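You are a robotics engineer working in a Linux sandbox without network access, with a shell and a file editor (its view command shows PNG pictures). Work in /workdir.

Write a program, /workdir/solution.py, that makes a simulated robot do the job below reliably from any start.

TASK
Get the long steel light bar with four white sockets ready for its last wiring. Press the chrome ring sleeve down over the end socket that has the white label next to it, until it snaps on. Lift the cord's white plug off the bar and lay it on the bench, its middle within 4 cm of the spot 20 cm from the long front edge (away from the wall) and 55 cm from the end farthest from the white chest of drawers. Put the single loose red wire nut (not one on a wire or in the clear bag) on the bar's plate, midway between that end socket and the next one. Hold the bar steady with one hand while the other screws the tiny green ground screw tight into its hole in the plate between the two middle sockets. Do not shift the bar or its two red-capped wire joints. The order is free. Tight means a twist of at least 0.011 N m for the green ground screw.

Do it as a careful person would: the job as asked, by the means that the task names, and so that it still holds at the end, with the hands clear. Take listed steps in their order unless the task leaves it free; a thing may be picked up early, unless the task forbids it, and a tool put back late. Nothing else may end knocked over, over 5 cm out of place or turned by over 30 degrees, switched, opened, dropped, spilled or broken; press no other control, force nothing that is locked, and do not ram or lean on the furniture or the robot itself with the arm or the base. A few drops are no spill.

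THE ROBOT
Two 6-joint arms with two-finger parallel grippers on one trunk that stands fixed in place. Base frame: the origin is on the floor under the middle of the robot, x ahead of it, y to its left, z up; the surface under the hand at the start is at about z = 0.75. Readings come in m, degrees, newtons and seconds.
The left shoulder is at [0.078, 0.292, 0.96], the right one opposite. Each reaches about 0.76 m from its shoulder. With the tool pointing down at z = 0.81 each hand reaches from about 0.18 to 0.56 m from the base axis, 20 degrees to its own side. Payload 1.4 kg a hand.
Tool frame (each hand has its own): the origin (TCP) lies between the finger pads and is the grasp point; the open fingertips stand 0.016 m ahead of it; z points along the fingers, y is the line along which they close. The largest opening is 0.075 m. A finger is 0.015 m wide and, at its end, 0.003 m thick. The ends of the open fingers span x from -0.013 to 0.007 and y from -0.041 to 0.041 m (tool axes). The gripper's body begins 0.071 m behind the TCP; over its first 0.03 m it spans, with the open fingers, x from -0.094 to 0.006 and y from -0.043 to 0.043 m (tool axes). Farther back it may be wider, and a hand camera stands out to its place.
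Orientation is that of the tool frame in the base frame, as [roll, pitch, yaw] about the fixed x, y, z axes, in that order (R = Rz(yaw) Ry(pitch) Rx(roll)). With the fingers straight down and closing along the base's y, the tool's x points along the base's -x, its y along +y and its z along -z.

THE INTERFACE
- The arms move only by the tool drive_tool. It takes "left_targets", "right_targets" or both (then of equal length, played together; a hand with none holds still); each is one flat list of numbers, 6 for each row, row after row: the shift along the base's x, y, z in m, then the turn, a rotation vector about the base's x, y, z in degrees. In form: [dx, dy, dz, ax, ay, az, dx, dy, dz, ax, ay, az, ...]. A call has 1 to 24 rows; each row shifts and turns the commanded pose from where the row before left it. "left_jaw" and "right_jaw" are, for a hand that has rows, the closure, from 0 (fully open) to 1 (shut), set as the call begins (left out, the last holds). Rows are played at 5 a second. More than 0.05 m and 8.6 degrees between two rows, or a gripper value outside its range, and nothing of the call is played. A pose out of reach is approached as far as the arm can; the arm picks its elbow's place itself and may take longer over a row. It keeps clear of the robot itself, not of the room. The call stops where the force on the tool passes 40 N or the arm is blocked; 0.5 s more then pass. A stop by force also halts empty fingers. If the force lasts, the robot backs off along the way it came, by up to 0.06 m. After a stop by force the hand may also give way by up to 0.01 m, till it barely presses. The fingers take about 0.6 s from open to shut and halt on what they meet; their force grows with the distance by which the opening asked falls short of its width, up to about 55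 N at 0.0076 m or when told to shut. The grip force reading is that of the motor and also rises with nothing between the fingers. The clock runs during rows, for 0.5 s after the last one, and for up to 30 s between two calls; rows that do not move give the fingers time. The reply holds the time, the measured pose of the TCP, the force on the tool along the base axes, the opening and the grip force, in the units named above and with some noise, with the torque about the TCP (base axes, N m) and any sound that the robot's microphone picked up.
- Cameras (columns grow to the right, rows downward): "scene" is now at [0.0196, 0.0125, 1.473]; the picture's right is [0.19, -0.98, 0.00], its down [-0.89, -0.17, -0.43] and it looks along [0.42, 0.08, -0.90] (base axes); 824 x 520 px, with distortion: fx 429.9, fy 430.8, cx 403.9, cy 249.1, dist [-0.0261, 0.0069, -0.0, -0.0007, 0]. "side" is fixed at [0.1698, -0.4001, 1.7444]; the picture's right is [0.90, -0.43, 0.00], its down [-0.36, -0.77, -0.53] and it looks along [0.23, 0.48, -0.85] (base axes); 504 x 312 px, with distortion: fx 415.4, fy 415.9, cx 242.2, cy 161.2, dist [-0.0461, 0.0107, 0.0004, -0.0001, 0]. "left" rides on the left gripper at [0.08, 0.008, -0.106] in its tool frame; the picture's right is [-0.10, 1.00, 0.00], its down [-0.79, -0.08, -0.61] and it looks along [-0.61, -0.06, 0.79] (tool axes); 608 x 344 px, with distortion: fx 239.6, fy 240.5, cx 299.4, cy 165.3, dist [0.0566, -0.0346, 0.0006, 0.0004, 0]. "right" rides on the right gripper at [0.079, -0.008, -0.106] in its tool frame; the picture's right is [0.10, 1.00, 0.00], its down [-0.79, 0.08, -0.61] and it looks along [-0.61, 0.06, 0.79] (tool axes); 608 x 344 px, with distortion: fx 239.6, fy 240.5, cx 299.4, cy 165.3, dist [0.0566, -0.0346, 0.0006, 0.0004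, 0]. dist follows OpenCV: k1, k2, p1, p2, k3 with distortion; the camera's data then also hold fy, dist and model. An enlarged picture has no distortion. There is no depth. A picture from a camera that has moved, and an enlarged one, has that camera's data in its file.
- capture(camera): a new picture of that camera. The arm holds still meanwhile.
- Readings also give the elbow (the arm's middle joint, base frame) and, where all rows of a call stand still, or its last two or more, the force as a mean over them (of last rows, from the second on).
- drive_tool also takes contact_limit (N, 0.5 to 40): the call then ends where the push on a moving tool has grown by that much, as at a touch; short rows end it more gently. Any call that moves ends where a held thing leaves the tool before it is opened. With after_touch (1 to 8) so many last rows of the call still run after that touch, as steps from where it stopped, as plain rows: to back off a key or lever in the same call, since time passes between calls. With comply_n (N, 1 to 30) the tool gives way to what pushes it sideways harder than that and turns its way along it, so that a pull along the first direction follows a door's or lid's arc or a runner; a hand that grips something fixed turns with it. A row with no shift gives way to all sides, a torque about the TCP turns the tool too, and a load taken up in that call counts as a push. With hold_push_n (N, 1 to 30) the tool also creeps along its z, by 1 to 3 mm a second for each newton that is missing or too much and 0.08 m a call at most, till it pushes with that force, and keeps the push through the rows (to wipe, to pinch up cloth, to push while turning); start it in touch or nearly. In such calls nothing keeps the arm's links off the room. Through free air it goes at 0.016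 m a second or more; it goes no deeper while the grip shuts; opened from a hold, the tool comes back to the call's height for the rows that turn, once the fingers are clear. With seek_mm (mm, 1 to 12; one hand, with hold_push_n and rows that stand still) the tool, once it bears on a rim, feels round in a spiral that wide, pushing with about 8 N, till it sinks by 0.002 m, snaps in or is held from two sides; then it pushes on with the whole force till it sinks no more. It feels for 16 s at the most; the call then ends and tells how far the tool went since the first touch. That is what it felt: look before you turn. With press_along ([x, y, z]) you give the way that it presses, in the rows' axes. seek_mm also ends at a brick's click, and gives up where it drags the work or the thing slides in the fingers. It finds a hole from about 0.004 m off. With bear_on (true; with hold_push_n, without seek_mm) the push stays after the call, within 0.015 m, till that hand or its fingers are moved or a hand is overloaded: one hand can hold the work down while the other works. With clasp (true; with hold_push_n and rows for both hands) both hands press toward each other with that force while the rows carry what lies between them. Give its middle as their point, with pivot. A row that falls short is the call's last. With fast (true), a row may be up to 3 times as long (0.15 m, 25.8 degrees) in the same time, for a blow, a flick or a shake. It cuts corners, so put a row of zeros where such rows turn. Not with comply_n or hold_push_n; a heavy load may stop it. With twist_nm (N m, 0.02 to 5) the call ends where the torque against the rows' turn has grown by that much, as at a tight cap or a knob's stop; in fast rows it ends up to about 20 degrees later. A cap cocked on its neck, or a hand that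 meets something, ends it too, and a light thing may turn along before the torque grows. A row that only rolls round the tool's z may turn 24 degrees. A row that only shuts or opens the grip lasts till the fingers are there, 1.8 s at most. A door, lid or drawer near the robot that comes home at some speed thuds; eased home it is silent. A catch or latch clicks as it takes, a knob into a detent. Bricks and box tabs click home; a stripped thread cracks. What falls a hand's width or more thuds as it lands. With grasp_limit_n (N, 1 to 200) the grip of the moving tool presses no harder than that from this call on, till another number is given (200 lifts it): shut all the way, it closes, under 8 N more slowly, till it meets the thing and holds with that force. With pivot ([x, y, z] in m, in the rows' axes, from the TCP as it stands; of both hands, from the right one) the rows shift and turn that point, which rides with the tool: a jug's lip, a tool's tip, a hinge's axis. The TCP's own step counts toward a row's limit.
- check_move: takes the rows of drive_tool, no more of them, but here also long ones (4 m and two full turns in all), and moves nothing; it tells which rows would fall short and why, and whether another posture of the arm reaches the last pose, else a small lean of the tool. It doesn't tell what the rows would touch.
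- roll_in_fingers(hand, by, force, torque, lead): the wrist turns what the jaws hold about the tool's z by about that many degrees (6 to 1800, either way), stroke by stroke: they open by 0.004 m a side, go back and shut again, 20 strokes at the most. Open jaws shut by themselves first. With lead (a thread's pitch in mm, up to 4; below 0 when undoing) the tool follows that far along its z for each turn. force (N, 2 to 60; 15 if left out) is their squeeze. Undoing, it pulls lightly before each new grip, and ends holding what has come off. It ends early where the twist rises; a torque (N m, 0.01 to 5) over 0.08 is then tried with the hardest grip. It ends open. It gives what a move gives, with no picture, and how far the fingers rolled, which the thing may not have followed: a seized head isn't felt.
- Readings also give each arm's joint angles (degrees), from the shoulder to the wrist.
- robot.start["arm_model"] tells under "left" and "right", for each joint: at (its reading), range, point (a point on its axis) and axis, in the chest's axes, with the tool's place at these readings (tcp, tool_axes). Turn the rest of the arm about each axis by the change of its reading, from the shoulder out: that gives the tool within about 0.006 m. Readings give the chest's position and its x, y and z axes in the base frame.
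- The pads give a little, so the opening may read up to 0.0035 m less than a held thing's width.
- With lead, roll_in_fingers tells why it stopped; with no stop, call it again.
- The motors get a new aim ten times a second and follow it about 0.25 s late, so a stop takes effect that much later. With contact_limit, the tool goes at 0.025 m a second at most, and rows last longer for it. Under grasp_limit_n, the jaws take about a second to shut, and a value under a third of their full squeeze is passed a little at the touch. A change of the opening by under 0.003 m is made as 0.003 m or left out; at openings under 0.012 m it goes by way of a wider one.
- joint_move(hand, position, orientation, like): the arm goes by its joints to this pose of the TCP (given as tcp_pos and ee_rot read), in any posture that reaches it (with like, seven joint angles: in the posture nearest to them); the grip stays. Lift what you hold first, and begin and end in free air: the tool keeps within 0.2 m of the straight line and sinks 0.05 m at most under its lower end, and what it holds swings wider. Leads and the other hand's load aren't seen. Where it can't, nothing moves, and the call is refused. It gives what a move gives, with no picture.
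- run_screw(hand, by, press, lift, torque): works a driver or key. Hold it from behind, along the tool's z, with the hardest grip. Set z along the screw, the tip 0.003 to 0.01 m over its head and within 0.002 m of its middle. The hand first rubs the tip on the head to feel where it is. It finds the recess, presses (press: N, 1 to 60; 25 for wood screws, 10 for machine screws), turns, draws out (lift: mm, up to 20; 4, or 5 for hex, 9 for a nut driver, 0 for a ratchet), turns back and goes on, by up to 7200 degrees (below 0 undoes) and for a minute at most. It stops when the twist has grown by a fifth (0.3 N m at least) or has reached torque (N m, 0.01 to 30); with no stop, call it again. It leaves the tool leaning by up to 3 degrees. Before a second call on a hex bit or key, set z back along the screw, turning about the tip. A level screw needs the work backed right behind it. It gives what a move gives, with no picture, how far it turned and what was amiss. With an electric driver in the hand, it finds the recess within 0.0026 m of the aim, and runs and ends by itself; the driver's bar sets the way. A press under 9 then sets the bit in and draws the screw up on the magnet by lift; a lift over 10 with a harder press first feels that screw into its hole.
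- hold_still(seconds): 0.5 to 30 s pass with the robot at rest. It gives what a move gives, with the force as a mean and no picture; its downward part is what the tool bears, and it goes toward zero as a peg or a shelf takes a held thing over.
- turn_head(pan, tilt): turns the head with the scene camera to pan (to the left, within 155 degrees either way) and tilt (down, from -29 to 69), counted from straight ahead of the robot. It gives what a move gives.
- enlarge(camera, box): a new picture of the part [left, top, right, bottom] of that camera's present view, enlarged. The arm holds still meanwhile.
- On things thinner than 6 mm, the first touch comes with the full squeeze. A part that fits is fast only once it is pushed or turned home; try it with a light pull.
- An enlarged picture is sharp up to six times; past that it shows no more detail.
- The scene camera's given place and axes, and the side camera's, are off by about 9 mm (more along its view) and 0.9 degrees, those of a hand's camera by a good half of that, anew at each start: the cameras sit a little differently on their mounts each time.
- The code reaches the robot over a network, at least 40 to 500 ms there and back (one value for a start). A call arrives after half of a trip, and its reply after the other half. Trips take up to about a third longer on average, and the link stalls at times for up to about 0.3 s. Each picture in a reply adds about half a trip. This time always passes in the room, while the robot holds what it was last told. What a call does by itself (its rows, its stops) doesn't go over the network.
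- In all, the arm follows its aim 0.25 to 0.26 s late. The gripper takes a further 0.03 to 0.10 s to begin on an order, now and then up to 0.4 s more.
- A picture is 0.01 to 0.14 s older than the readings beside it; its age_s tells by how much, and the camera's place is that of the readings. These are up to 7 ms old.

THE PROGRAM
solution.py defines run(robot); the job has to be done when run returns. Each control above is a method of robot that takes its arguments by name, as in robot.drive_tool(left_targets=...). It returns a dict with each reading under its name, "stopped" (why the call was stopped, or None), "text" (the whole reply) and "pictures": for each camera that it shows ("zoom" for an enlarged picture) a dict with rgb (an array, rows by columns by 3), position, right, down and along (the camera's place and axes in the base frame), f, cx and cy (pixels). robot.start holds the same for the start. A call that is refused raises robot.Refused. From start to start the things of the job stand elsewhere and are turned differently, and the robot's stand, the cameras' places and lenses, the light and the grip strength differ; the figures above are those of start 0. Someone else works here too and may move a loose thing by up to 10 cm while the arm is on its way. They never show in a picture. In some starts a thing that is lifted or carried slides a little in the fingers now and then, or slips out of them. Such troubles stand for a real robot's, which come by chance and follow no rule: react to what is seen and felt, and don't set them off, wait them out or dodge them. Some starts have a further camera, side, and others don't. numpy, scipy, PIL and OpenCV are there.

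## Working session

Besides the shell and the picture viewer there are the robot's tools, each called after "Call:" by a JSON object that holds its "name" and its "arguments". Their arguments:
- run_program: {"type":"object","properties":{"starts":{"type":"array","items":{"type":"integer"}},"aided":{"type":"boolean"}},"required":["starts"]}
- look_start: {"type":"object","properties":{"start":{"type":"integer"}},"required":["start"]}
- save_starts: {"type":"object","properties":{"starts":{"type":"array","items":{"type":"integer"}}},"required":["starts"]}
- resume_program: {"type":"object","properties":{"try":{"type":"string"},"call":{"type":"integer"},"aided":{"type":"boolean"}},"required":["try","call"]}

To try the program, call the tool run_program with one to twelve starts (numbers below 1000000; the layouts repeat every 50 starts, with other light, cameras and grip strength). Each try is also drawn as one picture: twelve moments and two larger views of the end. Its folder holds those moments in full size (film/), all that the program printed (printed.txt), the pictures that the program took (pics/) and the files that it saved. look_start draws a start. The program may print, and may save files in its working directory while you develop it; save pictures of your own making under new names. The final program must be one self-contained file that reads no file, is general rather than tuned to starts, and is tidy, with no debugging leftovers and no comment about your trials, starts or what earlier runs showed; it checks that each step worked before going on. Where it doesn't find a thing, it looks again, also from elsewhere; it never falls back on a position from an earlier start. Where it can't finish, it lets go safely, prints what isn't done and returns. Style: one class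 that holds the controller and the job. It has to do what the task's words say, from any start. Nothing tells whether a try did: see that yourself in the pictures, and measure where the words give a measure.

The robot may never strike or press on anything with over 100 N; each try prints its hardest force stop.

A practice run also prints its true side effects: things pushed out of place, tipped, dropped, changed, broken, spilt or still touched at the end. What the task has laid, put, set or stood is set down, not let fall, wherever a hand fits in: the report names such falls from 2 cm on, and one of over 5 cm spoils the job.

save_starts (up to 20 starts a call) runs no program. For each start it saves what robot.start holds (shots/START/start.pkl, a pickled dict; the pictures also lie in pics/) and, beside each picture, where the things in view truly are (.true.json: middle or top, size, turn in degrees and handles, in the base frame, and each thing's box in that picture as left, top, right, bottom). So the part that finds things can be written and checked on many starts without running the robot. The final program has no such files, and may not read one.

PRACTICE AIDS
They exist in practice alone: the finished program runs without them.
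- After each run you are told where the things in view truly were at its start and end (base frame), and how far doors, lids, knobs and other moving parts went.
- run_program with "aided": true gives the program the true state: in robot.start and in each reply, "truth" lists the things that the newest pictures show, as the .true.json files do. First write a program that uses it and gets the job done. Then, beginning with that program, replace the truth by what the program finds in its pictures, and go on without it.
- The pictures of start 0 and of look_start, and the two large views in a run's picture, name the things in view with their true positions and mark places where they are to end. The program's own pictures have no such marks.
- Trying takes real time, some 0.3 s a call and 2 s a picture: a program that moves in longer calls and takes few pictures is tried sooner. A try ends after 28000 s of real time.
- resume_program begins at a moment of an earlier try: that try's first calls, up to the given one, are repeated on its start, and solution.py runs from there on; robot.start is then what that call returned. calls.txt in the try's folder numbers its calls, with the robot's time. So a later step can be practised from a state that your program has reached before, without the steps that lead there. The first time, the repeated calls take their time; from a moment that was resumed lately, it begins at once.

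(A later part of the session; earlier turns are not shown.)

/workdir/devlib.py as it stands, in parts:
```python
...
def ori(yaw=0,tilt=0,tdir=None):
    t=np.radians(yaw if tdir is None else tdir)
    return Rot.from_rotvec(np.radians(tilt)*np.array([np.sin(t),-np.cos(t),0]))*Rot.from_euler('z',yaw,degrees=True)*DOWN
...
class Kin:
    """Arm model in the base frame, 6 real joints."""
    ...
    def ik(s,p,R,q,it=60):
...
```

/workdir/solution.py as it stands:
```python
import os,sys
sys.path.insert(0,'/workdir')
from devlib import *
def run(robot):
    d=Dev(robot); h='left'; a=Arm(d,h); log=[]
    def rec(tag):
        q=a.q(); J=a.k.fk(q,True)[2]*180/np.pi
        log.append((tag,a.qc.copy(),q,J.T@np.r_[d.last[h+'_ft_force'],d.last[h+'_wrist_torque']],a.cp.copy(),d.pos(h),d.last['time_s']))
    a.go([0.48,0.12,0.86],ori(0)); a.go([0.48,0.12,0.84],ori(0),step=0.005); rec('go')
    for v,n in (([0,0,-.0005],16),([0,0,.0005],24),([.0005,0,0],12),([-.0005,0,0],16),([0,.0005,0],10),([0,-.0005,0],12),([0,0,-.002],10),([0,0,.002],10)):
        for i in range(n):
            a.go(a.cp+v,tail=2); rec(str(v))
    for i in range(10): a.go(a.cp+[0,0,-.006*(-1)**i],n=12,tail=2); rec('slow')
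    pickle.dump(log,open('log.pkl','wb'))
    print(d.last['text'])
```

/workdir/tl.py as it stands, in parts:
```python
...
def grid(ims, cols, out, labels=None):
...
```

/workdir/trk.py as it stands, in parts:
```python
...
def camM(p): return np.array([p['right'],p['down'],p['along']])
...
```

View /workdir/v/a.png

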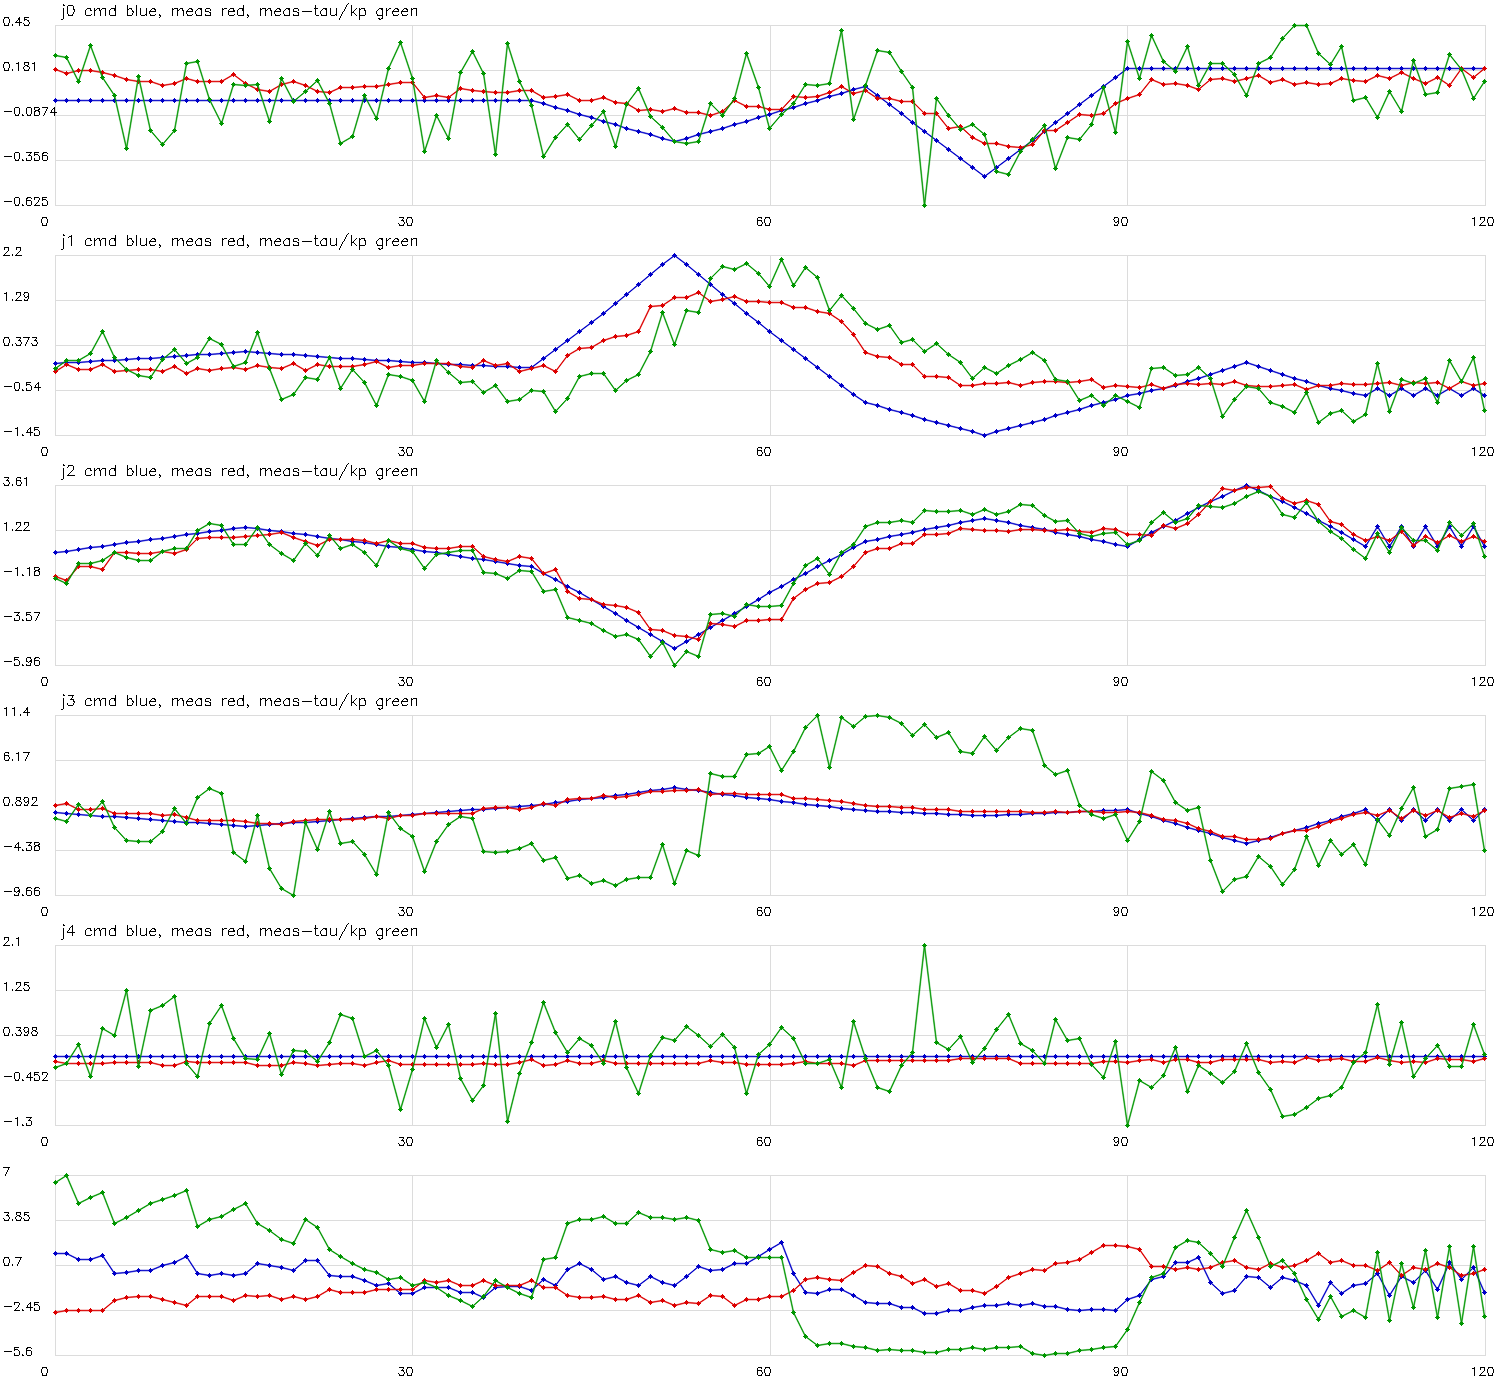

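```bash
cd /workdir
python3 -c "
from trk import *
log=pickle.load(open('runs/008_start0/log.pkl','rb')); tag,p,L=log[4]
st=pickle.load(open('shots/0/start.pkl','rb'))
for h in('left','right'):
    m=st['arm_model'][h]; R=np.array(m['tool_axes']).T; pp=st['pictures'][h]
    print(h,(camM(pp)@R).round(4),R.T@(pp['position']-np.array(st[h+'_tcp_pos'])))
m=st['arm_model']['left']; M=camM(st['pictures']['left'])@np.array(m['tool_axes']).T
c=np.array([68.9,10.1,-93.5])
def ray(u,v):
    K=np.array([[p['f'],0,p['cx']],[0,p['fy'],p['cy']],[0,0,1]]); x=cv2.undistortPoints(np.array([[[u,v]]],float),K,p['dist'])[0,0]; return M.T@np.r_[x,1]
im=(255*(p['rgb'][...,::-1]/255.)**.6).astype(np.uint8); cv2.imwrite('v/a.png',cv2.resize(im,None,fx=2,fy=2,interpolation=cv2.INTER_CUBIC))
for u,v in((215,143),(190,175),(150,208),(110,245),(70,292),(374,130),(405,165),(450,192),(550,298),(297,290),(400,285),(230,323)):
    r=ray(u,v); print('x=6',u,v,(c+r*(6-c[0])/r[0]).round(1))
for u,v in((229,160),(229,250),(227,323)):
    r=ray(u,v); print('y=-37.5',u,v,(c+r*(-37.5-c[1])/r[1]).round(1))
K=Kin(st,'left')
for d in (.46,.48,.505,.527,.56,.6):
  for z in (.768,):
    for tilt in (0,5,10,15,20):
        ok=[]
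        for yaw in range(-130,131,10):
            q,e=K.ik(np.array([.06+d,.3,z]),ori(yaw,tilt),[0,60,50,70,90,yaw*.9])
            if e<1e-4 and q[2]>12: ok.append(yaw)
        print(d,tilt,[y for y in ok if y>=0])
"
```

```text
left [[-0.099   0.9952  0.    ]
 [-0.7853 -0.0782 -0.6142]
 [-0.6112 -0.0608  0.7892]] [ 0.07925025  0.00696299 -0.10675803]
right [[ 9.620e-02  9.953e-01  9.000e-04]
 [-7.856e-01  7.650e-02 -6.140e-01]
 [-6.113e-01  5.830e-02  7.892e-01]] [ 0.07915434 -0.00800335 -0.10716565]
x=6 215 143 [  6.  -40.1  12. ]
x=6 190 175 [  6. -44. -13.]
x=6 150 208 [  6.  -52.6 -31.1]
x=6 110 245 [  6.  -58.1 -46.4]
x=6 70 292 [  6.  -60.5 -61.3]
x=6 374 130 [ 6.  40.9 11.4]
x=6 405 165 [  6.   46.1 -17.4]
x=6 450 192 [  6.   55.4 -33.5]
x=6 550 298 [  6.   61.  -68.3]
x=6 297 290 [  6.    3.2 -64. ]
x=6 400 285 [  6.   29.  -63.8]
x=6 230 323 [  6.  -12.7 -70.7]
y=-37.5 229 160 [ -7.9 -37.5  15.6]
y=-37.5 229 250 [-39.  -37.5 -21. ]
y=-37.5 227 323 [-58.5 -37.5 -47.2]
0.46 0 [0, 10, 20, 30, 40, 50, 60, 70, 80, 90, 100, 110, 120]
0.46 5 [0, 10, 20, 30, 40, 50, 60, 70, 80, 90, 100, 110, 120]
0.46 10 [0, 10, 20, 30, 40, 50, 60, 70, 80, 90, 100, 110]
0.46 15 [0, 10, 20, 30, 40, 50, 60, 70, 80, 90, 100, 110]
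0.46 20 [0, 10, 20, 30, 40, 50, 60, 70, 80, 90, 100, 110]
0.48 0 [0, 10, 20, 30, 40, 50, 60, 70, 80, 90, 100, 110, 120]
0.48 5 [0, 10, 20, 30, 40, 50, 60, 70, 80, 90, 100, 110, 120]
0.48 10 [0, 10, 20, 30, 40, 50, 60, 70, 80, 90, 100, 110]
0.48 15 [0, 10, 20, 30, 40, 50, 60, 70, 80, 90, 100, 110]
0.48 20 [0, 10, 20, 30, 40, 50, 60, 70, 80, 90, 100, 110]
0.505 0 [60, 70, 80, 90, 100, 110, 120]
0.505 5 [0, 10, 20, 30, 40, 50, 60, 70, 80, 90, 100, 110, 120]
0.505 10 [0, 10, 20, 30, 40, 50, 60, 70, 80, 90, 100, 110]
0.505 15 [0, 10, 20, 30, 40, 50, 60, 70, 80, 90, 100, 110]
0.505 20 [0, 10, 20, 30, 40, 50, 60, 70, 80, 90, 100, 110]
0.527 0 [90, 100, 110, 120]
0.527 5 [80, 90, 100, 110, 120]
0.527 10 [0, 10, 20, 30, 40, 50, 60, 70, 80, 90, 100, 110]
0.527 15 [0, 10, 20, 30, 40, 50, 60, 70, 80, 90, 100]
0.527 20 [0, 10, 20, 30, 40, 50, 60, 70, 80, 90]
0.56 0 []
0.56 5 []
0.56 10 []
0.56 15 []
0.56 20 [0, 10, 20, 30, 40, 50]
0.6 0 []
0.6 5 []
0.6 10 []
0.6 15 []
0.6 20 []
```

```bash
cd /workdir; ls; cat devlib.py; cat tl.py
```

```text
__pycache__
ba.py
ba7.pkl
barm.py
devlib.py
fiterr.py
ortho.py
pics
res7.pkl
runs
shots
solution.py
start0
tl.py
trk.py
v
import numpy as np, pickle, os
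from scipy.spatial.transform import Rotation as Rot
def rpy(a): return Rot.from_euler('xyz',a,degrees=True)
DOWN=Rot.from_matrix(np.diag([-1.,1,-1]))
def ori(yaw=0,tilt=0,tdir=None):
    t=np.radians(yaw if tdir is None else tdir)
    return Rot.from_rotvec(np.radians(tilt)*np.array([np.sin(t),-np.cos(t),0]))*Rot.from_euler('z',yaw,degrees=True)*DOWN
class Dev:
    def __init__(s,robot):
        s.r=robot; s.last=dict(robot.start); s.log=[]
    def upd(s,r):
        for k,v in r.items():
            if k not in('pictures',): s.last[k]=v
        return r
    def pos(s,h): return np.array(s.last[h+'_tcp_pos'])
    def rot(s,h): return rpy(s.last[h+'_ee_rot'])
    def show(s,h,tag=''):
        L=s.last
        print(tag,'t',L['time_s'],L[h+'_tcp_pos'],L[h+'_ee_rot'],'F',L[h+'_ft_force'],'w',L[h+'_width'],L[h+'_grasp_force'],'q',L[h+'_joint angles'],L.get('stopped'))
    def rows(s,h,rows,jaw=None,**kw):
        a={h+'_targets':[float(x) for x in np.ravel(rows)]}
        if jaw is not None: a[h+'_jaw']=jaw
        return s.upd(s.r.drive_tool(**a,**kw))
    def rel(s,h,d,rv=(0,0,0),step=0.03,tail=0,**kw):
        d=np.array(d,float); rv=np.array(rv,float)
        n=int(max(1,np.ceil(np.linalg.norm(d)/step),np.ceil(np.linalg.norm(rv)/7)))
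        return s.rows(h,[np.r_[d/n,rv/n]]*n+[np.zeros(6)]*tail,**kw)
    def goto(s,h,p,R=None,**kw):
        rv=(R*s.rot(h).inv()).as_rotvec(degrees=True) if R is not None else np.zeros(3)
        return s.rel(h,np.array(p)-s.pos(h),rv,**kw)
    def cap(s,c): return s.r.capture(camera=c)['pictures'][c]
    def zoom(s,c,box): return s.r.enlarge(camera=c,box=[int(b) for b in box])['pictures']['zoom']
def proj(p,X):
    d=np.atleast_2d(X)-p['position']; z=d@p['along']
    return np.c_[p['cx']+p['f']*(d@p['right'])/z,p['cy']+p['f']*(d@p['down'])/z]

class Kin:
    """Arm model in the base frame, 6 real joints."""
    IDX=[0,1,3,4,5,6]
    def __init__(s,start,h):
        m=start['arm_model'][h]; c=np.array(start['chest position']); A=np.array(start['chest axes']).T
        s.q0=np.array(m['at'])[s.IDX]; s.rng=np.array(m['range'])[s.IDX]
        s.pt=np.array(m['point'])[s.IDX]@A.T+c; ax=np.array(m['axis'])[s.IDX]@A.T
        s.ax=ax/np.linalg.norm(ax,axis=1)[:,None]
        s.p0=A@np.array(m['tcp'])+c; s.R0=Rot.from_matrix(A@np.array(m['tool_axes']).T).as_matrix()
    def fk(s,q,jac=False):
        R=np.eye(3); t=np.zeros(3); P=[];W=[]
        for i in range(6):
            P.append(R@s.pt[i]+t); W.append(R@s.ax[i])
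            Ri=Rot.from_rotvec(np.radians(q[i]-s.q0[i])*s.ax[i]).as_matrix()
            t=t+R@(s.pt[i]-Ri@s.pt[i]); R=R@Ri
        p=R@s.p0+t; Rt=R@s.R0
        if jac:
            W=np.array(W); return p,Rt,np.vstack([np.cross(W,p-np.array(P)).T,W.T])*np.pi/180
        return p,Rt
    def ik(s,p,R,q,it=60):
        q=np.array(q,float); R=R.as_matrix() if isinstance(R,Rot) else R
        for _ in range(it):
            pp,RR,J=s.fk(q,True)
            e=np.r_[p-pp,0.3*Rot.from_matrix(R@RR.T).as_rotvec()]; J=J.copy(); J[3:]*=0.3
            if np.linalg.norm(e)<1e-6: break
            dq=np.linalg.solve(J.T@J+1e-10*np.eye(6),J.T@e); dq*=min(1,10/np.abs(dq).max())
            q=np.clip(q+dq,s.rng[:,0],s.rng[:,1])
        return q,np.linalg.norm(e)
class Arm:
    def __init__(s,d,h):
        s.d=d; s.h=h; s.k=Kin(d.r.start if 'arm_model' in d.r.start else pickle.load(open('/workdir/shots/0/start.pkl','rb')),h); s.cp=d.pos(h); s.cR=d.rot(h); s.qc=s.k.ik(s.cp,s.cR,s.qread())[0]
    def qread(s): return np.array(s.d.last[s.h+'_joint angles'])[Kin.IDX]
    def q(s): return s.k.ik(s.d.pos(s.h),s.d.rot(s.h),s.qread())[0]
    def path(s,poses,**kw):
        rows=[]
        for p,R in poses:
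            R=R if isinstance(R,Rot) else Rot.from_matrix(R)
            rows.append(np.r_[p-s.cp,(R*s.cR.inv()).as_rotvec(degrees=True)]); s.cp,s.cR=np.array(p),R
        for i in range(0,len(rows),24): r=s.d.rows(s.h,rows[i:i+24],**kw)
        s.qc=s.k.ik(s.cp,s.cR,s.qread())[0]
        return r
    def go(s,p,R=None,step=0.03,n=None,tail=0,**kw):
        R=s.cR if R is None else R; p=np.array(p,float); rv=(R*s.cR.inv()).as_rotvec()
        n=n or int(max(1,np.ceil(np.linalg.norm(p-s.cp)/step),np.ceil(np.degrees(np.linalg.norm(rv))/7)))
        return s.path([(s.cp+(p-s.cp)*i/n,Rot.from_rotvec(rv*i/n)*s.cR) for i in range(1,n+1)]+[(p,R)]*tail,**kw)
    def goq(s,qs,**kw): return s.path([s.k.fk(q) for q in np.atleast_2d(qs)],**kw)
import cv2, numpy as np, json, pickle, glob
def crop(path, box=None, s=3, out='v/a.png', interp=cv2.INTER_CUBIC):
    im=cv2.imread(path)
    if box: im=im[box[1]:box[3],box[0]:box[2]]
    im=cv2.resize(im,None,fx=s,fy=s,interpolation=interp)
    if out: cv2.imwrite(out,im)
    return im
def grid(ims, cols, out, labels=None):
    h=max(i.shape[0] for i in ims); w=max(i.shape[1] for i in ims)
    rows=(len(ims)+cols-1)//cols
    g=np.zeros((rows*h,cols*w,3),np.uint8)
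    for k,i in enumerate(ims):
        r,c=divmod(k,cols)
        if i.ndim==2: i=cv2.cvtColor(i,cv2.COLOR_GRAY2BGR)
        g[r*h:r*h+i.shape[0],c*w:c*w+i.shape[1]]=i
        if labels: cv2.putText(g,str(labels[k]),(c*w+4,r*h+16),cv2.FONT_HERSHEY_SIMPLEX,0.55,(0,255,255),1,cv2.LINE_AA)
    cv2.imwrite(out,g)
def plot(series, out=None, W=600, H=330, title='', lines=True):
    im=np.full((H,W,3),255,np.uint8)
    X=np.concatenate([np.asarray(s[0],float) for s in series]); Y=np.concatenate([np.asarray(s[1],float) for s in series])
    x0,x1,y0,y1=X.min(),X.max()+1e-9,Y.min(),Y.max()+1e-9
    f=lambda x,y:(int(55+(x-x0)/(x1-x0)*(W-70)),int(H-25-(y-y0)/(y1-y0)*(H-50)))
    for t in np.linspace(0,1,5):
        y=y0+t*(y1-y0); x=x0+t*(x1-x0)
        cv2.line(im,f(x0,y),f(x1,y),(220,220,220)); cv2.putText(im,f'{y:.3g}',(2,f(x0,y)[1]),0,0.4,(0,0,0))
        cv2.line(im,f(x,y0),f(x,y1),(220,220,220)); cv2.putText(im,f'{x:.3g}',(f(x,y0)[0]-15,H-5),0,0.4,(0,0,0))
    cols=[(200,0,0),(0,0,220),(0,150,0),(0,140,255),(160,0,160),(100,100,100)]
    for k,(xs,ys) in enumerate(series):
        P=[f(x,y) for x,y in zip(xs,ys)]
        for i,p in enumerate(P):
            cv2.circle(im,p,2,cols[k%6],-1)
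            if i and lines: cv2.line(im,P[i-1],p,cols[k%6],1,cv2.LINE_AA)
    cv2.putText(im,title,(60,15),0,0.5,(0,0,0))
    if out: cv2.imwrite(out,im)
    return im
def sheet(run,out='v/b.png',cols=3,sel=None,s=1.0,kinds=None):
    fs=sorted(f for f in glob.glob(f'{run}/pics/*.png') if '/000_' not in f and (kinds is None or any(k in f.split('/')[-1] for k in kinds)))
    if sel is not None: fs=fs[sel] if isinstance(sel,slice) else [fs[i] for i in sel]
    ims=[cv2.imread(f) for f in fs]
    ims=[cv2.resize(i,(int(608*s),int(i.shape[0]*608*s/i.shape[1])),interpolation=cv2.INTER_AREA) for i in ims]
    grid(ims,cols,out,[f.split('/')[-1][:-4] for f in fs]); return fs
```

```bash
cd /workdir; cat trk.py; cat barm.py; cat ortho.py; cat solution.py
```

```text
from barm import *
import time
OPEN_L=np.array([(222,132),(236,150),(238,316),(288,314),(290,280),(374,276),(358,120),(374,118),(460,192),(560,290),(608,344),(60,344),(60,290),(150,200)])
def gmask(p,h,base):
    """True where the gripper hides the view."""
    P=OPEN_L.astype(float).copy()
    if h=='right': P=np.array([(246,130),(250,270),(330,276),(332,310),(356,312),(356,140),(374,138),(450,215),(495,280),(480,344),(100,344),(100,270),(170,190),(228,130)],float)
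    P=(P-[base['cx'],base['cy']])*p['f']/base['f']+[p['cx'],p['cy']]
    m=np.zeros(p['rgb'].shape[:2],np.uint8); cv2.fillPoly(m,[P.astype(np.int32)],1); return m>0
class Edges:
    def __init__(s,p,mask=None,sig=0.8):
        g=np.sqrt(p['rgb'].astype(np.float32).mean(2)+4); g=cv2.GaussianBlur(g,(0,0),sig)
        s.gx=cv2.Sobel(g,cv2.CV_32F,1,0,ksize=3)/8; s.gy=cv2.Sobel(g,cv2.CV_32F,0,1,ksize=3)/8
        s.mask=np.zeros(g.shape,bool) if mask is None else mask
        s.gx[s.mask]=0; s.gy[s.mask]=0
        n=s.gx**2+s.gy**2+0.15**2
        s.T=np.dstack([(s.gx**2-s.gy**2)/n,2*s.gx*s.gy/n]); s.h,s.w=g.shape
def camM(p): return np.array([p['right'],p['down'],p['along']])
def pix(p,C):
    z=np.maximum(C[...,2],1e-3); x=C[...,0]/z; y=C[...,1]/z
    if 'dist' in p:
        k1,k2,p1,p2,_=p['dist']; r2=np.minimum(x*x+y*y,2.5); f=1+k1*r2+k2*r2*r2
        x,y=x*f+2*p1*x*y+p2*(r2+2*x*x),y*f+p1*(r2+2*y*y)+2*p2*x*y
    return np.stack([p['cx']+p['f']*x,p['cy']+p.get('fy',p['f'])*y],-1)
def tocam(p,X,x,piv):
    """x: (n,6) camera shifts and turns about piv"""
    R=Rot.from_rotvec(x[:,3:]).as_matrix(); M=camM(p)@R.transpose(0,2,1)
    pos=piv+(R@(p['position']-piv))+x[:,:3]
    return (X[None]-pos[:,None]).astype(np.float32)@M.transpose(0,2,1).astype(np.float32)
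def apply(p,x,piv):
    q=dict(p); R=Rot.from_rotvec(x[3:]); q['position']=piv+R.apply(p['position']-piv)+x[:3]
    for k in('right','down','along'): q[k]=R.apply(p[k])
    return q
def normals(p,X,T):
    M=camM(p); a=pix(p,(X-p['position'])@M.T); b=pix(p,(X+1e-4*T-p['position'])@M.T); t=b-a; L=np.linalg.norm(t,axis=1)+1e-9
    return a,np.c_[-t[:,1],t[:,0]]/L[:,None],L*1e4
def score(p,E,X,T,w,xs,piv,sig):
    a,n,_=normals(p,X,T); o=np.c_[n[:,0]**2-n[:,1]**2,2*n[:,0]*n[:,1]]*w[:,None]
    B=cv2.GaussianBlur(E.T,(0,0),sig); uv=pix(p,tocam(p,X,xs,piv)).astype(np.float32)
    v=cv2.remap(B,uv[...,0],uv[...,1],cv2.INTER_LINEAR)
    return (v*o[None]).sum((1,2))
def search(p,E,X,T,w,piv,sd,rng,k=1.):
    a,n,L=normals(p,X,T); ok=((X-p['position'])@p['along']>0.03)&(a[:,0]>-40)&(a[:,0]<E.w+40)&(a[:,1]>-40)&(a[:,1]<E.h+40)
    X,T,w=X[ok],T[ok],w[ok]*np.sqrt(L[ok]/np.median(L[ok]))
    xs=rng.normal(size=(6000,6))*sd; xs[0]=0; step=0.35
    for sig,keep,m in((4,300,10),(3,200,12),(2.2,120,16),(1.6,60,24),(1.1,30,30),(0.8,10,60),(0.6,5,0)):
        sc=score(p,E,X,T,w,xs,piv,sig*k); sc=sc/sc.max()-0.004*((xs/sd)**2).sum(1); top=xs[np.argsort(-sc)[:keep]]
        if m==0: return top[0]
        d=top[rng.integers(keep,size=keep*m)]-top[rng.integers(keep,size=keep*m)]
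        xs=np.vstack([top,np.repeat(top,m,0)+0.25*d*rng.random((keep*m,1))+rng.normal(size=(keep*m,6))*sd*step*rng.random((keep*m,1))]); step*=0.6
def measure(p,E,X,T,rad):
    a,n,L=normals(p,X,T); t=np.arange(-rad,rad+.01,.25); uv=(a[:,None]+n[:,None]*t[None,:,None]).astype(np.float32)
    gx=cv2.remap(E.gx,uv[...,0],uv[...,1],cv2.INTER_CUBIC); gy=cv2.remap(E.gy,uv[...,0],uv[...,1],cv2.INTER_CUBIC)
    gn=np.abs(gx*n[:,:1]+gy*n[:,1:]); gt=np.abs(gx*n[:,1:]-gy*n[:,:1])
    pk=np.zeros_like(gn,bool); pk[:,1:-1]=(gn[:,1:-1]>=gn[:,:-2])&(gn[:,1:-1]>gn[:,2:]); pk&=(gn>2*gt)&(gn>0.05)
    s=np.where(pk,np.sqrt(gn)*np.exp(-.5*(t/(0.7*rad))**2),0); i=s.argmax(1); ok=(s.max(1)>0)&((X-p['position'])@p['along']>0.03)
    ai=np.round(a).astype(int); vis=(ai[:,0]>2)&(ai[:,0]<E.w-3)&(ai[:,1]>2)&(ai[:,1]<E.h-3)&((X-p['position'])@p['along']>0.03); vis[vis]&=~E.mask[ai[vis,1],ai[vis,0]]
    return a+n*t[i][:,None],n,ok&vis,vis
def refine(p,E,X,T,w,x,piv,sd,rads=(3,2,1.5,1.5)):
    for rad in rads:
        m,n,ok,vis=measure(apply(p,x,piv),E,X,T,rad)
        for it in range(3):
            xs=np.vstack([x,x+np.eye(6)*1e-3]); r=((pix(p,tocam(p,X[ok],xs,piv))-m[ok])*n[ok]).sum(2)
            J=(r[1:]-r[0]).T/1e-3; W=w[ok]/(1+(r[0]/0.5)**2)/0.7**2
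            H=J.T@(J*W[:,None])+np.diag(1/sd**2); x=x-np.linalg.solve(H,J.T@(W*r[0])+x/sd**2)
    return x,(np.abs(r[0])<0.7).sum(),vis.sum(),np.linalg.inv(H)
def weights(ids): return np.array([{'Ro':1.5,'Ri':1.5,'hole':1,'hole2':.7,'label':1.5,'slot':1,'end':1}.get(i,.6) for i in ids])
if __name__=='__main__':
    log=pickle.load(open('runs/007_start0/log.pkl','rb')); X,T,ids=model(PAR); w=weights(ids); ims=[];lab=[];res={}
    sd=np.array([.005,.005,.005,.04,.04,.04])
    for i,(tag,p,L) in enumerate(log):
        if tag not in('left','right'): continue
        t0=time.time(); piv=np.array(L[tag+'_tcp_pos']); E=Edges(p,gmask(p,tag,p))
        x=search(p,E,X,T,w,piv,sd,np.random.default_rng(0)); x,g,v,C=refine(p,E,X,T,w,x,piv,sd)
        print(i,tag,(x[:3]*1000).round(1),np.degrees(x[3:]).round(2),g,v,round(time.time()-t0,2)); res[i]=x
        ims.append(cv2.resize(draw(apply(p,x,piv),X),None,fx=.75,fy=.75,interpolation=cv2.INTER_AREA)); lab.append(i)
    grid(ims,4,'v/a.png',lab); pickle.dump(res,open('res7.pkl','wb'))
from ortho import *
import scipy.optimize as so, scipy.ndimage as ndi
# bar model, mm in bar frame (u,v,z)
PAR=dict(H=36.,Ro=17.5,Ri=14.8,W=53.,F=9.,Lh=241.,zp=1.5,sp=145.,hu=-24.,hv=-15.,hr=2.,gu=-3.,gv=-.5,gr=1.6,l0=152.,l1=202.,m0=-44.,m1=-16.,su=167.5,sv=-2.5,sl=8.,sw=1.8,s2u=-168.,s2v=-2.5)
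def circ(c,r,n):
    t=np.linspace(0,2*np.pi,n,endpoint=False)+.1
    return np.c_[c[0]+r*np.cos(t),c[1]+r*np.sin(t),np.full(n,c[2])],np.c_[-np.sin(t),np.cos(t),0*t]
def line(a,b,n):
    a=np.array(a,float);b=np.array(b,float);t=(np.arange(n)+.5)/n
    return a+(b-a)*t[:,None],np.tile((b-a)/np.linalg.norm(b-a),(n,1))
def model(P):
    E=[];ids=[]
    def add(n,e): E.append(e); ids.extend([n]*len(e[0]))
    for k in (-1.5,-.5,.5,1.5):
        add('Ro',circ((k*P['sp'],0,P['H']),P['Ro'],28)); add('Ri',circ((k*P['sp'],0,P['H']),P['Ri'],28))
    for s in(-1,1):
        add('fl%d'%s,line((-P['Lh'],s*P['W'],P['F']),(P['Lh'],s*P['W'],P['F']),70))
        add('end',line((s*P['Lh'],-45,P['zp']),(s*P['Lh'],45,P['zp']),14))
    add('hole',circ((P['hu'],P['hv'],P['zp']),P['hr'],10)); add('hole2',circ((P['gu'],P['gv'],P['zp']),P['gr'],8))
    c=[(P['l0'],P['m0']),(P['l1'],P['m0']),(P['l1'],P['m1']),(P['l0'],P['m1'])]
    for i in range(4): add('label',line((*c[i],P['zp']),(*c[(i+1)%4],P['zp']),10 if i%2==0 else 6))
    for su,sv in((P['su'],P['sv']),(P['s2u'],P['s2v'])):
        for s in(-1,1): add('slot',line((su+s*P['sw'],sv-6,P['zp']),(su+s*P['sw'],sv+6,P['zp']),4))
    X=np.vstack([e[0] for e in E])/1000; T=np.vstack([e[1] for e in E]); B=np.array([U,V,Z])
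    return C0+X@B,T@B,np.array(ids)
def moved(p,x):
    q=dict(p); R=Rot.from_rotvec(x[3:6])
    q['position']=p['position']+x[:3]
    for k in('right','down','along'): q[k]=R.apply(p[k])
    return q
def draw(p,X,s=1,col=(0,255,0),im=None):
    if im is None: im=cv2.resize((255*(p['rgb'][...,::-1]/255.)**.7).astype(np.uint8),None,fx=s,fy=s,interpolation=cv2.INTER_CUBIC)
    X=X[(X-p['position'])@p['along']>0.02]
    for u,v in (projd(p,X)+.5)*s-.5:
        if abs(u)<5000 and abs(v)<5000: cv2.circle(im,(int(round(u)),int(round(v))),1,col,-1)
    return im
from tl import *
from devlib import *
def projd(p,X):
    d=np.asarray(X)-p['position']; z=d@p['along']; x=(d@p['right'])/z; y=(d@p['down'])/z
    if 'dist' in p:
        k1,k2,p1,p2,k3=p['dist']; r2=x*x+y*y; f=1+k1*r2+k2*r2*r2
        x,y=x*f+2*p1*x*y+p2*(r2+2*x*x),y*f+p1*(r2+2*y*y)+2*p2*x*y
    return np.stack([p['cx']+p['f']*x,p['cy']+p.get('fy',p['f'])*y],-1)
C0=np.array([0.50675,0.0695,0.75]); a=np.radians(-84.2); U=np.array([np.cos(a),np.sin(a),0]); V=np.array([-U[1],U[0],0]); Z=np.array([0,0,1.])
def ortho(p,z,u0,u1,v0,v1,res):
    u,v=np.meshgrid(np.arange(u0,u1,res),np.arange(v1,v0,-res))
    X=C0+u[...,None]*U+v[...,None]*V+z*Z
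    m=projd(p,X).astype(np.float32)
    return cv2.remap(p['rgb'][...,::-1],m[...,0],m[...,1],cv2.INTER_CUBIC)
import os,sys
sys.path.insert(0,'/workdir')
from devlib import *
def run(robot):
    d=Dev(robot); h='left'; a=Arm(d,h); log=[]
    def rec(tag):
        q=a.q(); J=a.k.fk(q,True)[2]*180/np.pi
        log.append((tag,a.qc.copy(),q,J.T@np.r_[d.last[h+'_ft_force'],d.last[h+'_wrist_torque']],a.cp.copy(),d.pos(h),d.last['time_s']))
    a.go([0.48,0.12,0.86],ori(0)); a.go([0.48,0.12,0.84],ori(0),step=0.005); rec('go')
    for v,n in (([0,0,-.0005],16),([0,0,.0005],24),([.0005,0,0],12),([-.0005,0,0],16),([0,.0005,0],10),([0,-.0005,0],12),([0,0,-.002],10),([0,0,.002],10)):
        for i in range(n):
            a.go(a.cp+v,tail=2); rec(str(v))
    for i in range(10): a.go(a.cp+[0,0,-.006*(-1)**i],n=12,tail=2); rec('slow')
    pickle.dump(log,open('log.pkl','wb'))
    print(d.last['text'])
```

View /workdir/start0/pics/000_scene.png

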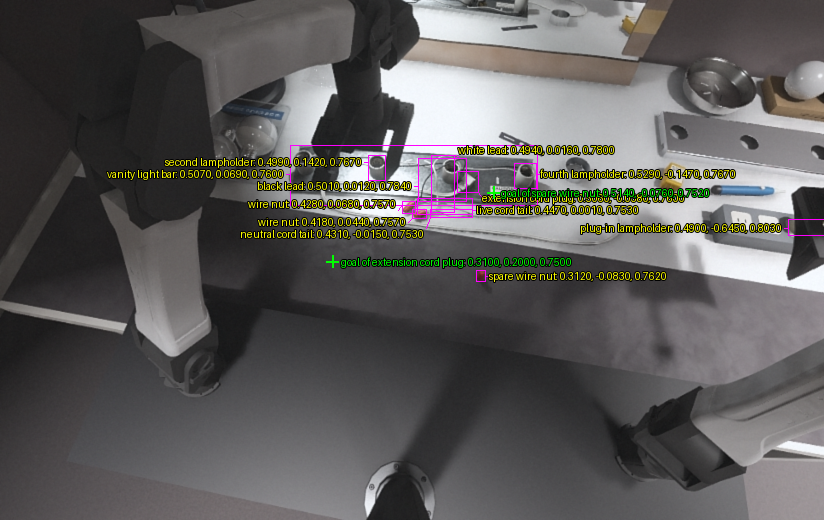

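```bash
cd /workdir; ls runs runs/007_start0/pics | head -120; python3 -c "
from tl import *
log=pickle.load(open('runs/007_start0/log.pkl','rb'))
ims=[log[i][1]['rgb'][...,::-1] for i in (3,4,5,6)]
grid(ims,2,'v/a.png',[3,4,5,6])
"
```

```text
runs:
004_start0
005_start0
006_start0
007_start0
008_start0
009_start0
010_start0

runs/007_start0/pics:
000_left.json
000_left.png
000_right.json
000_right.png
000_scene.json
000_scene.png
000_side.json
000_side.png
005_scene.json
005_scene.png
007_scene.json
007_scene.png
009_scene.json
009_scene.png
011_scene.json
011_scene.png
012_zoom.json
012_zoom.png
013_zoom.json
013_zoom.png
014_zoom.json
014_zoom.png
015_zoom.json
015_zoom.png
017_left.json
017_left.png
018_zoom.json
018_zoom.png
021_left.json
021_left.png
022_zoom.json
022_zoom.png
024_left.json
024_left.png
025_zoom.json
025_zoom.png
028_left.json
028_left.png
029_zoom.json
029_zoom.png
032_left.json
032_left.png
033_zoom.json
033_zoom.png
037_left.json
037_left.png
038_zoom.json
038_zoom.png
041_left.json
041_left.png
042_zoom.json
042_zoom.png
044_left.json
044_left.png
045_zoom.json
045_zoom.png
048_left.json
048_left.png
049_zoom.json
049_zoom.png
051_left.json
051_left.png
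052_zoom.json
052_zoom.png
055_left.json
055_left.png
056_zoom.json
056_zoom.png
058_right.json
058_right.png
059_zoom.json
059_zoom.png
062_right.json
062_right.png
063_zoom.json
063_zoom.png
065_right.json
065_right.png
066_zoom.json
066_zoom.png
069_right.json
069_right.png
070_zoom.json
070_zoom.png
073_right.json
073_right.png
074_zoom.json
074_zoom.png
076_right.json
076_right.png
077_zoom.json
077_zoom.png
080_right.json
080_right.png
081_zoom.json
081_zoom.png
084_right.json
084_right.png
085_zoom.json
085_zoom.png
087_right.json
087_right.png
088_zoom.json
088_zoom.png
```

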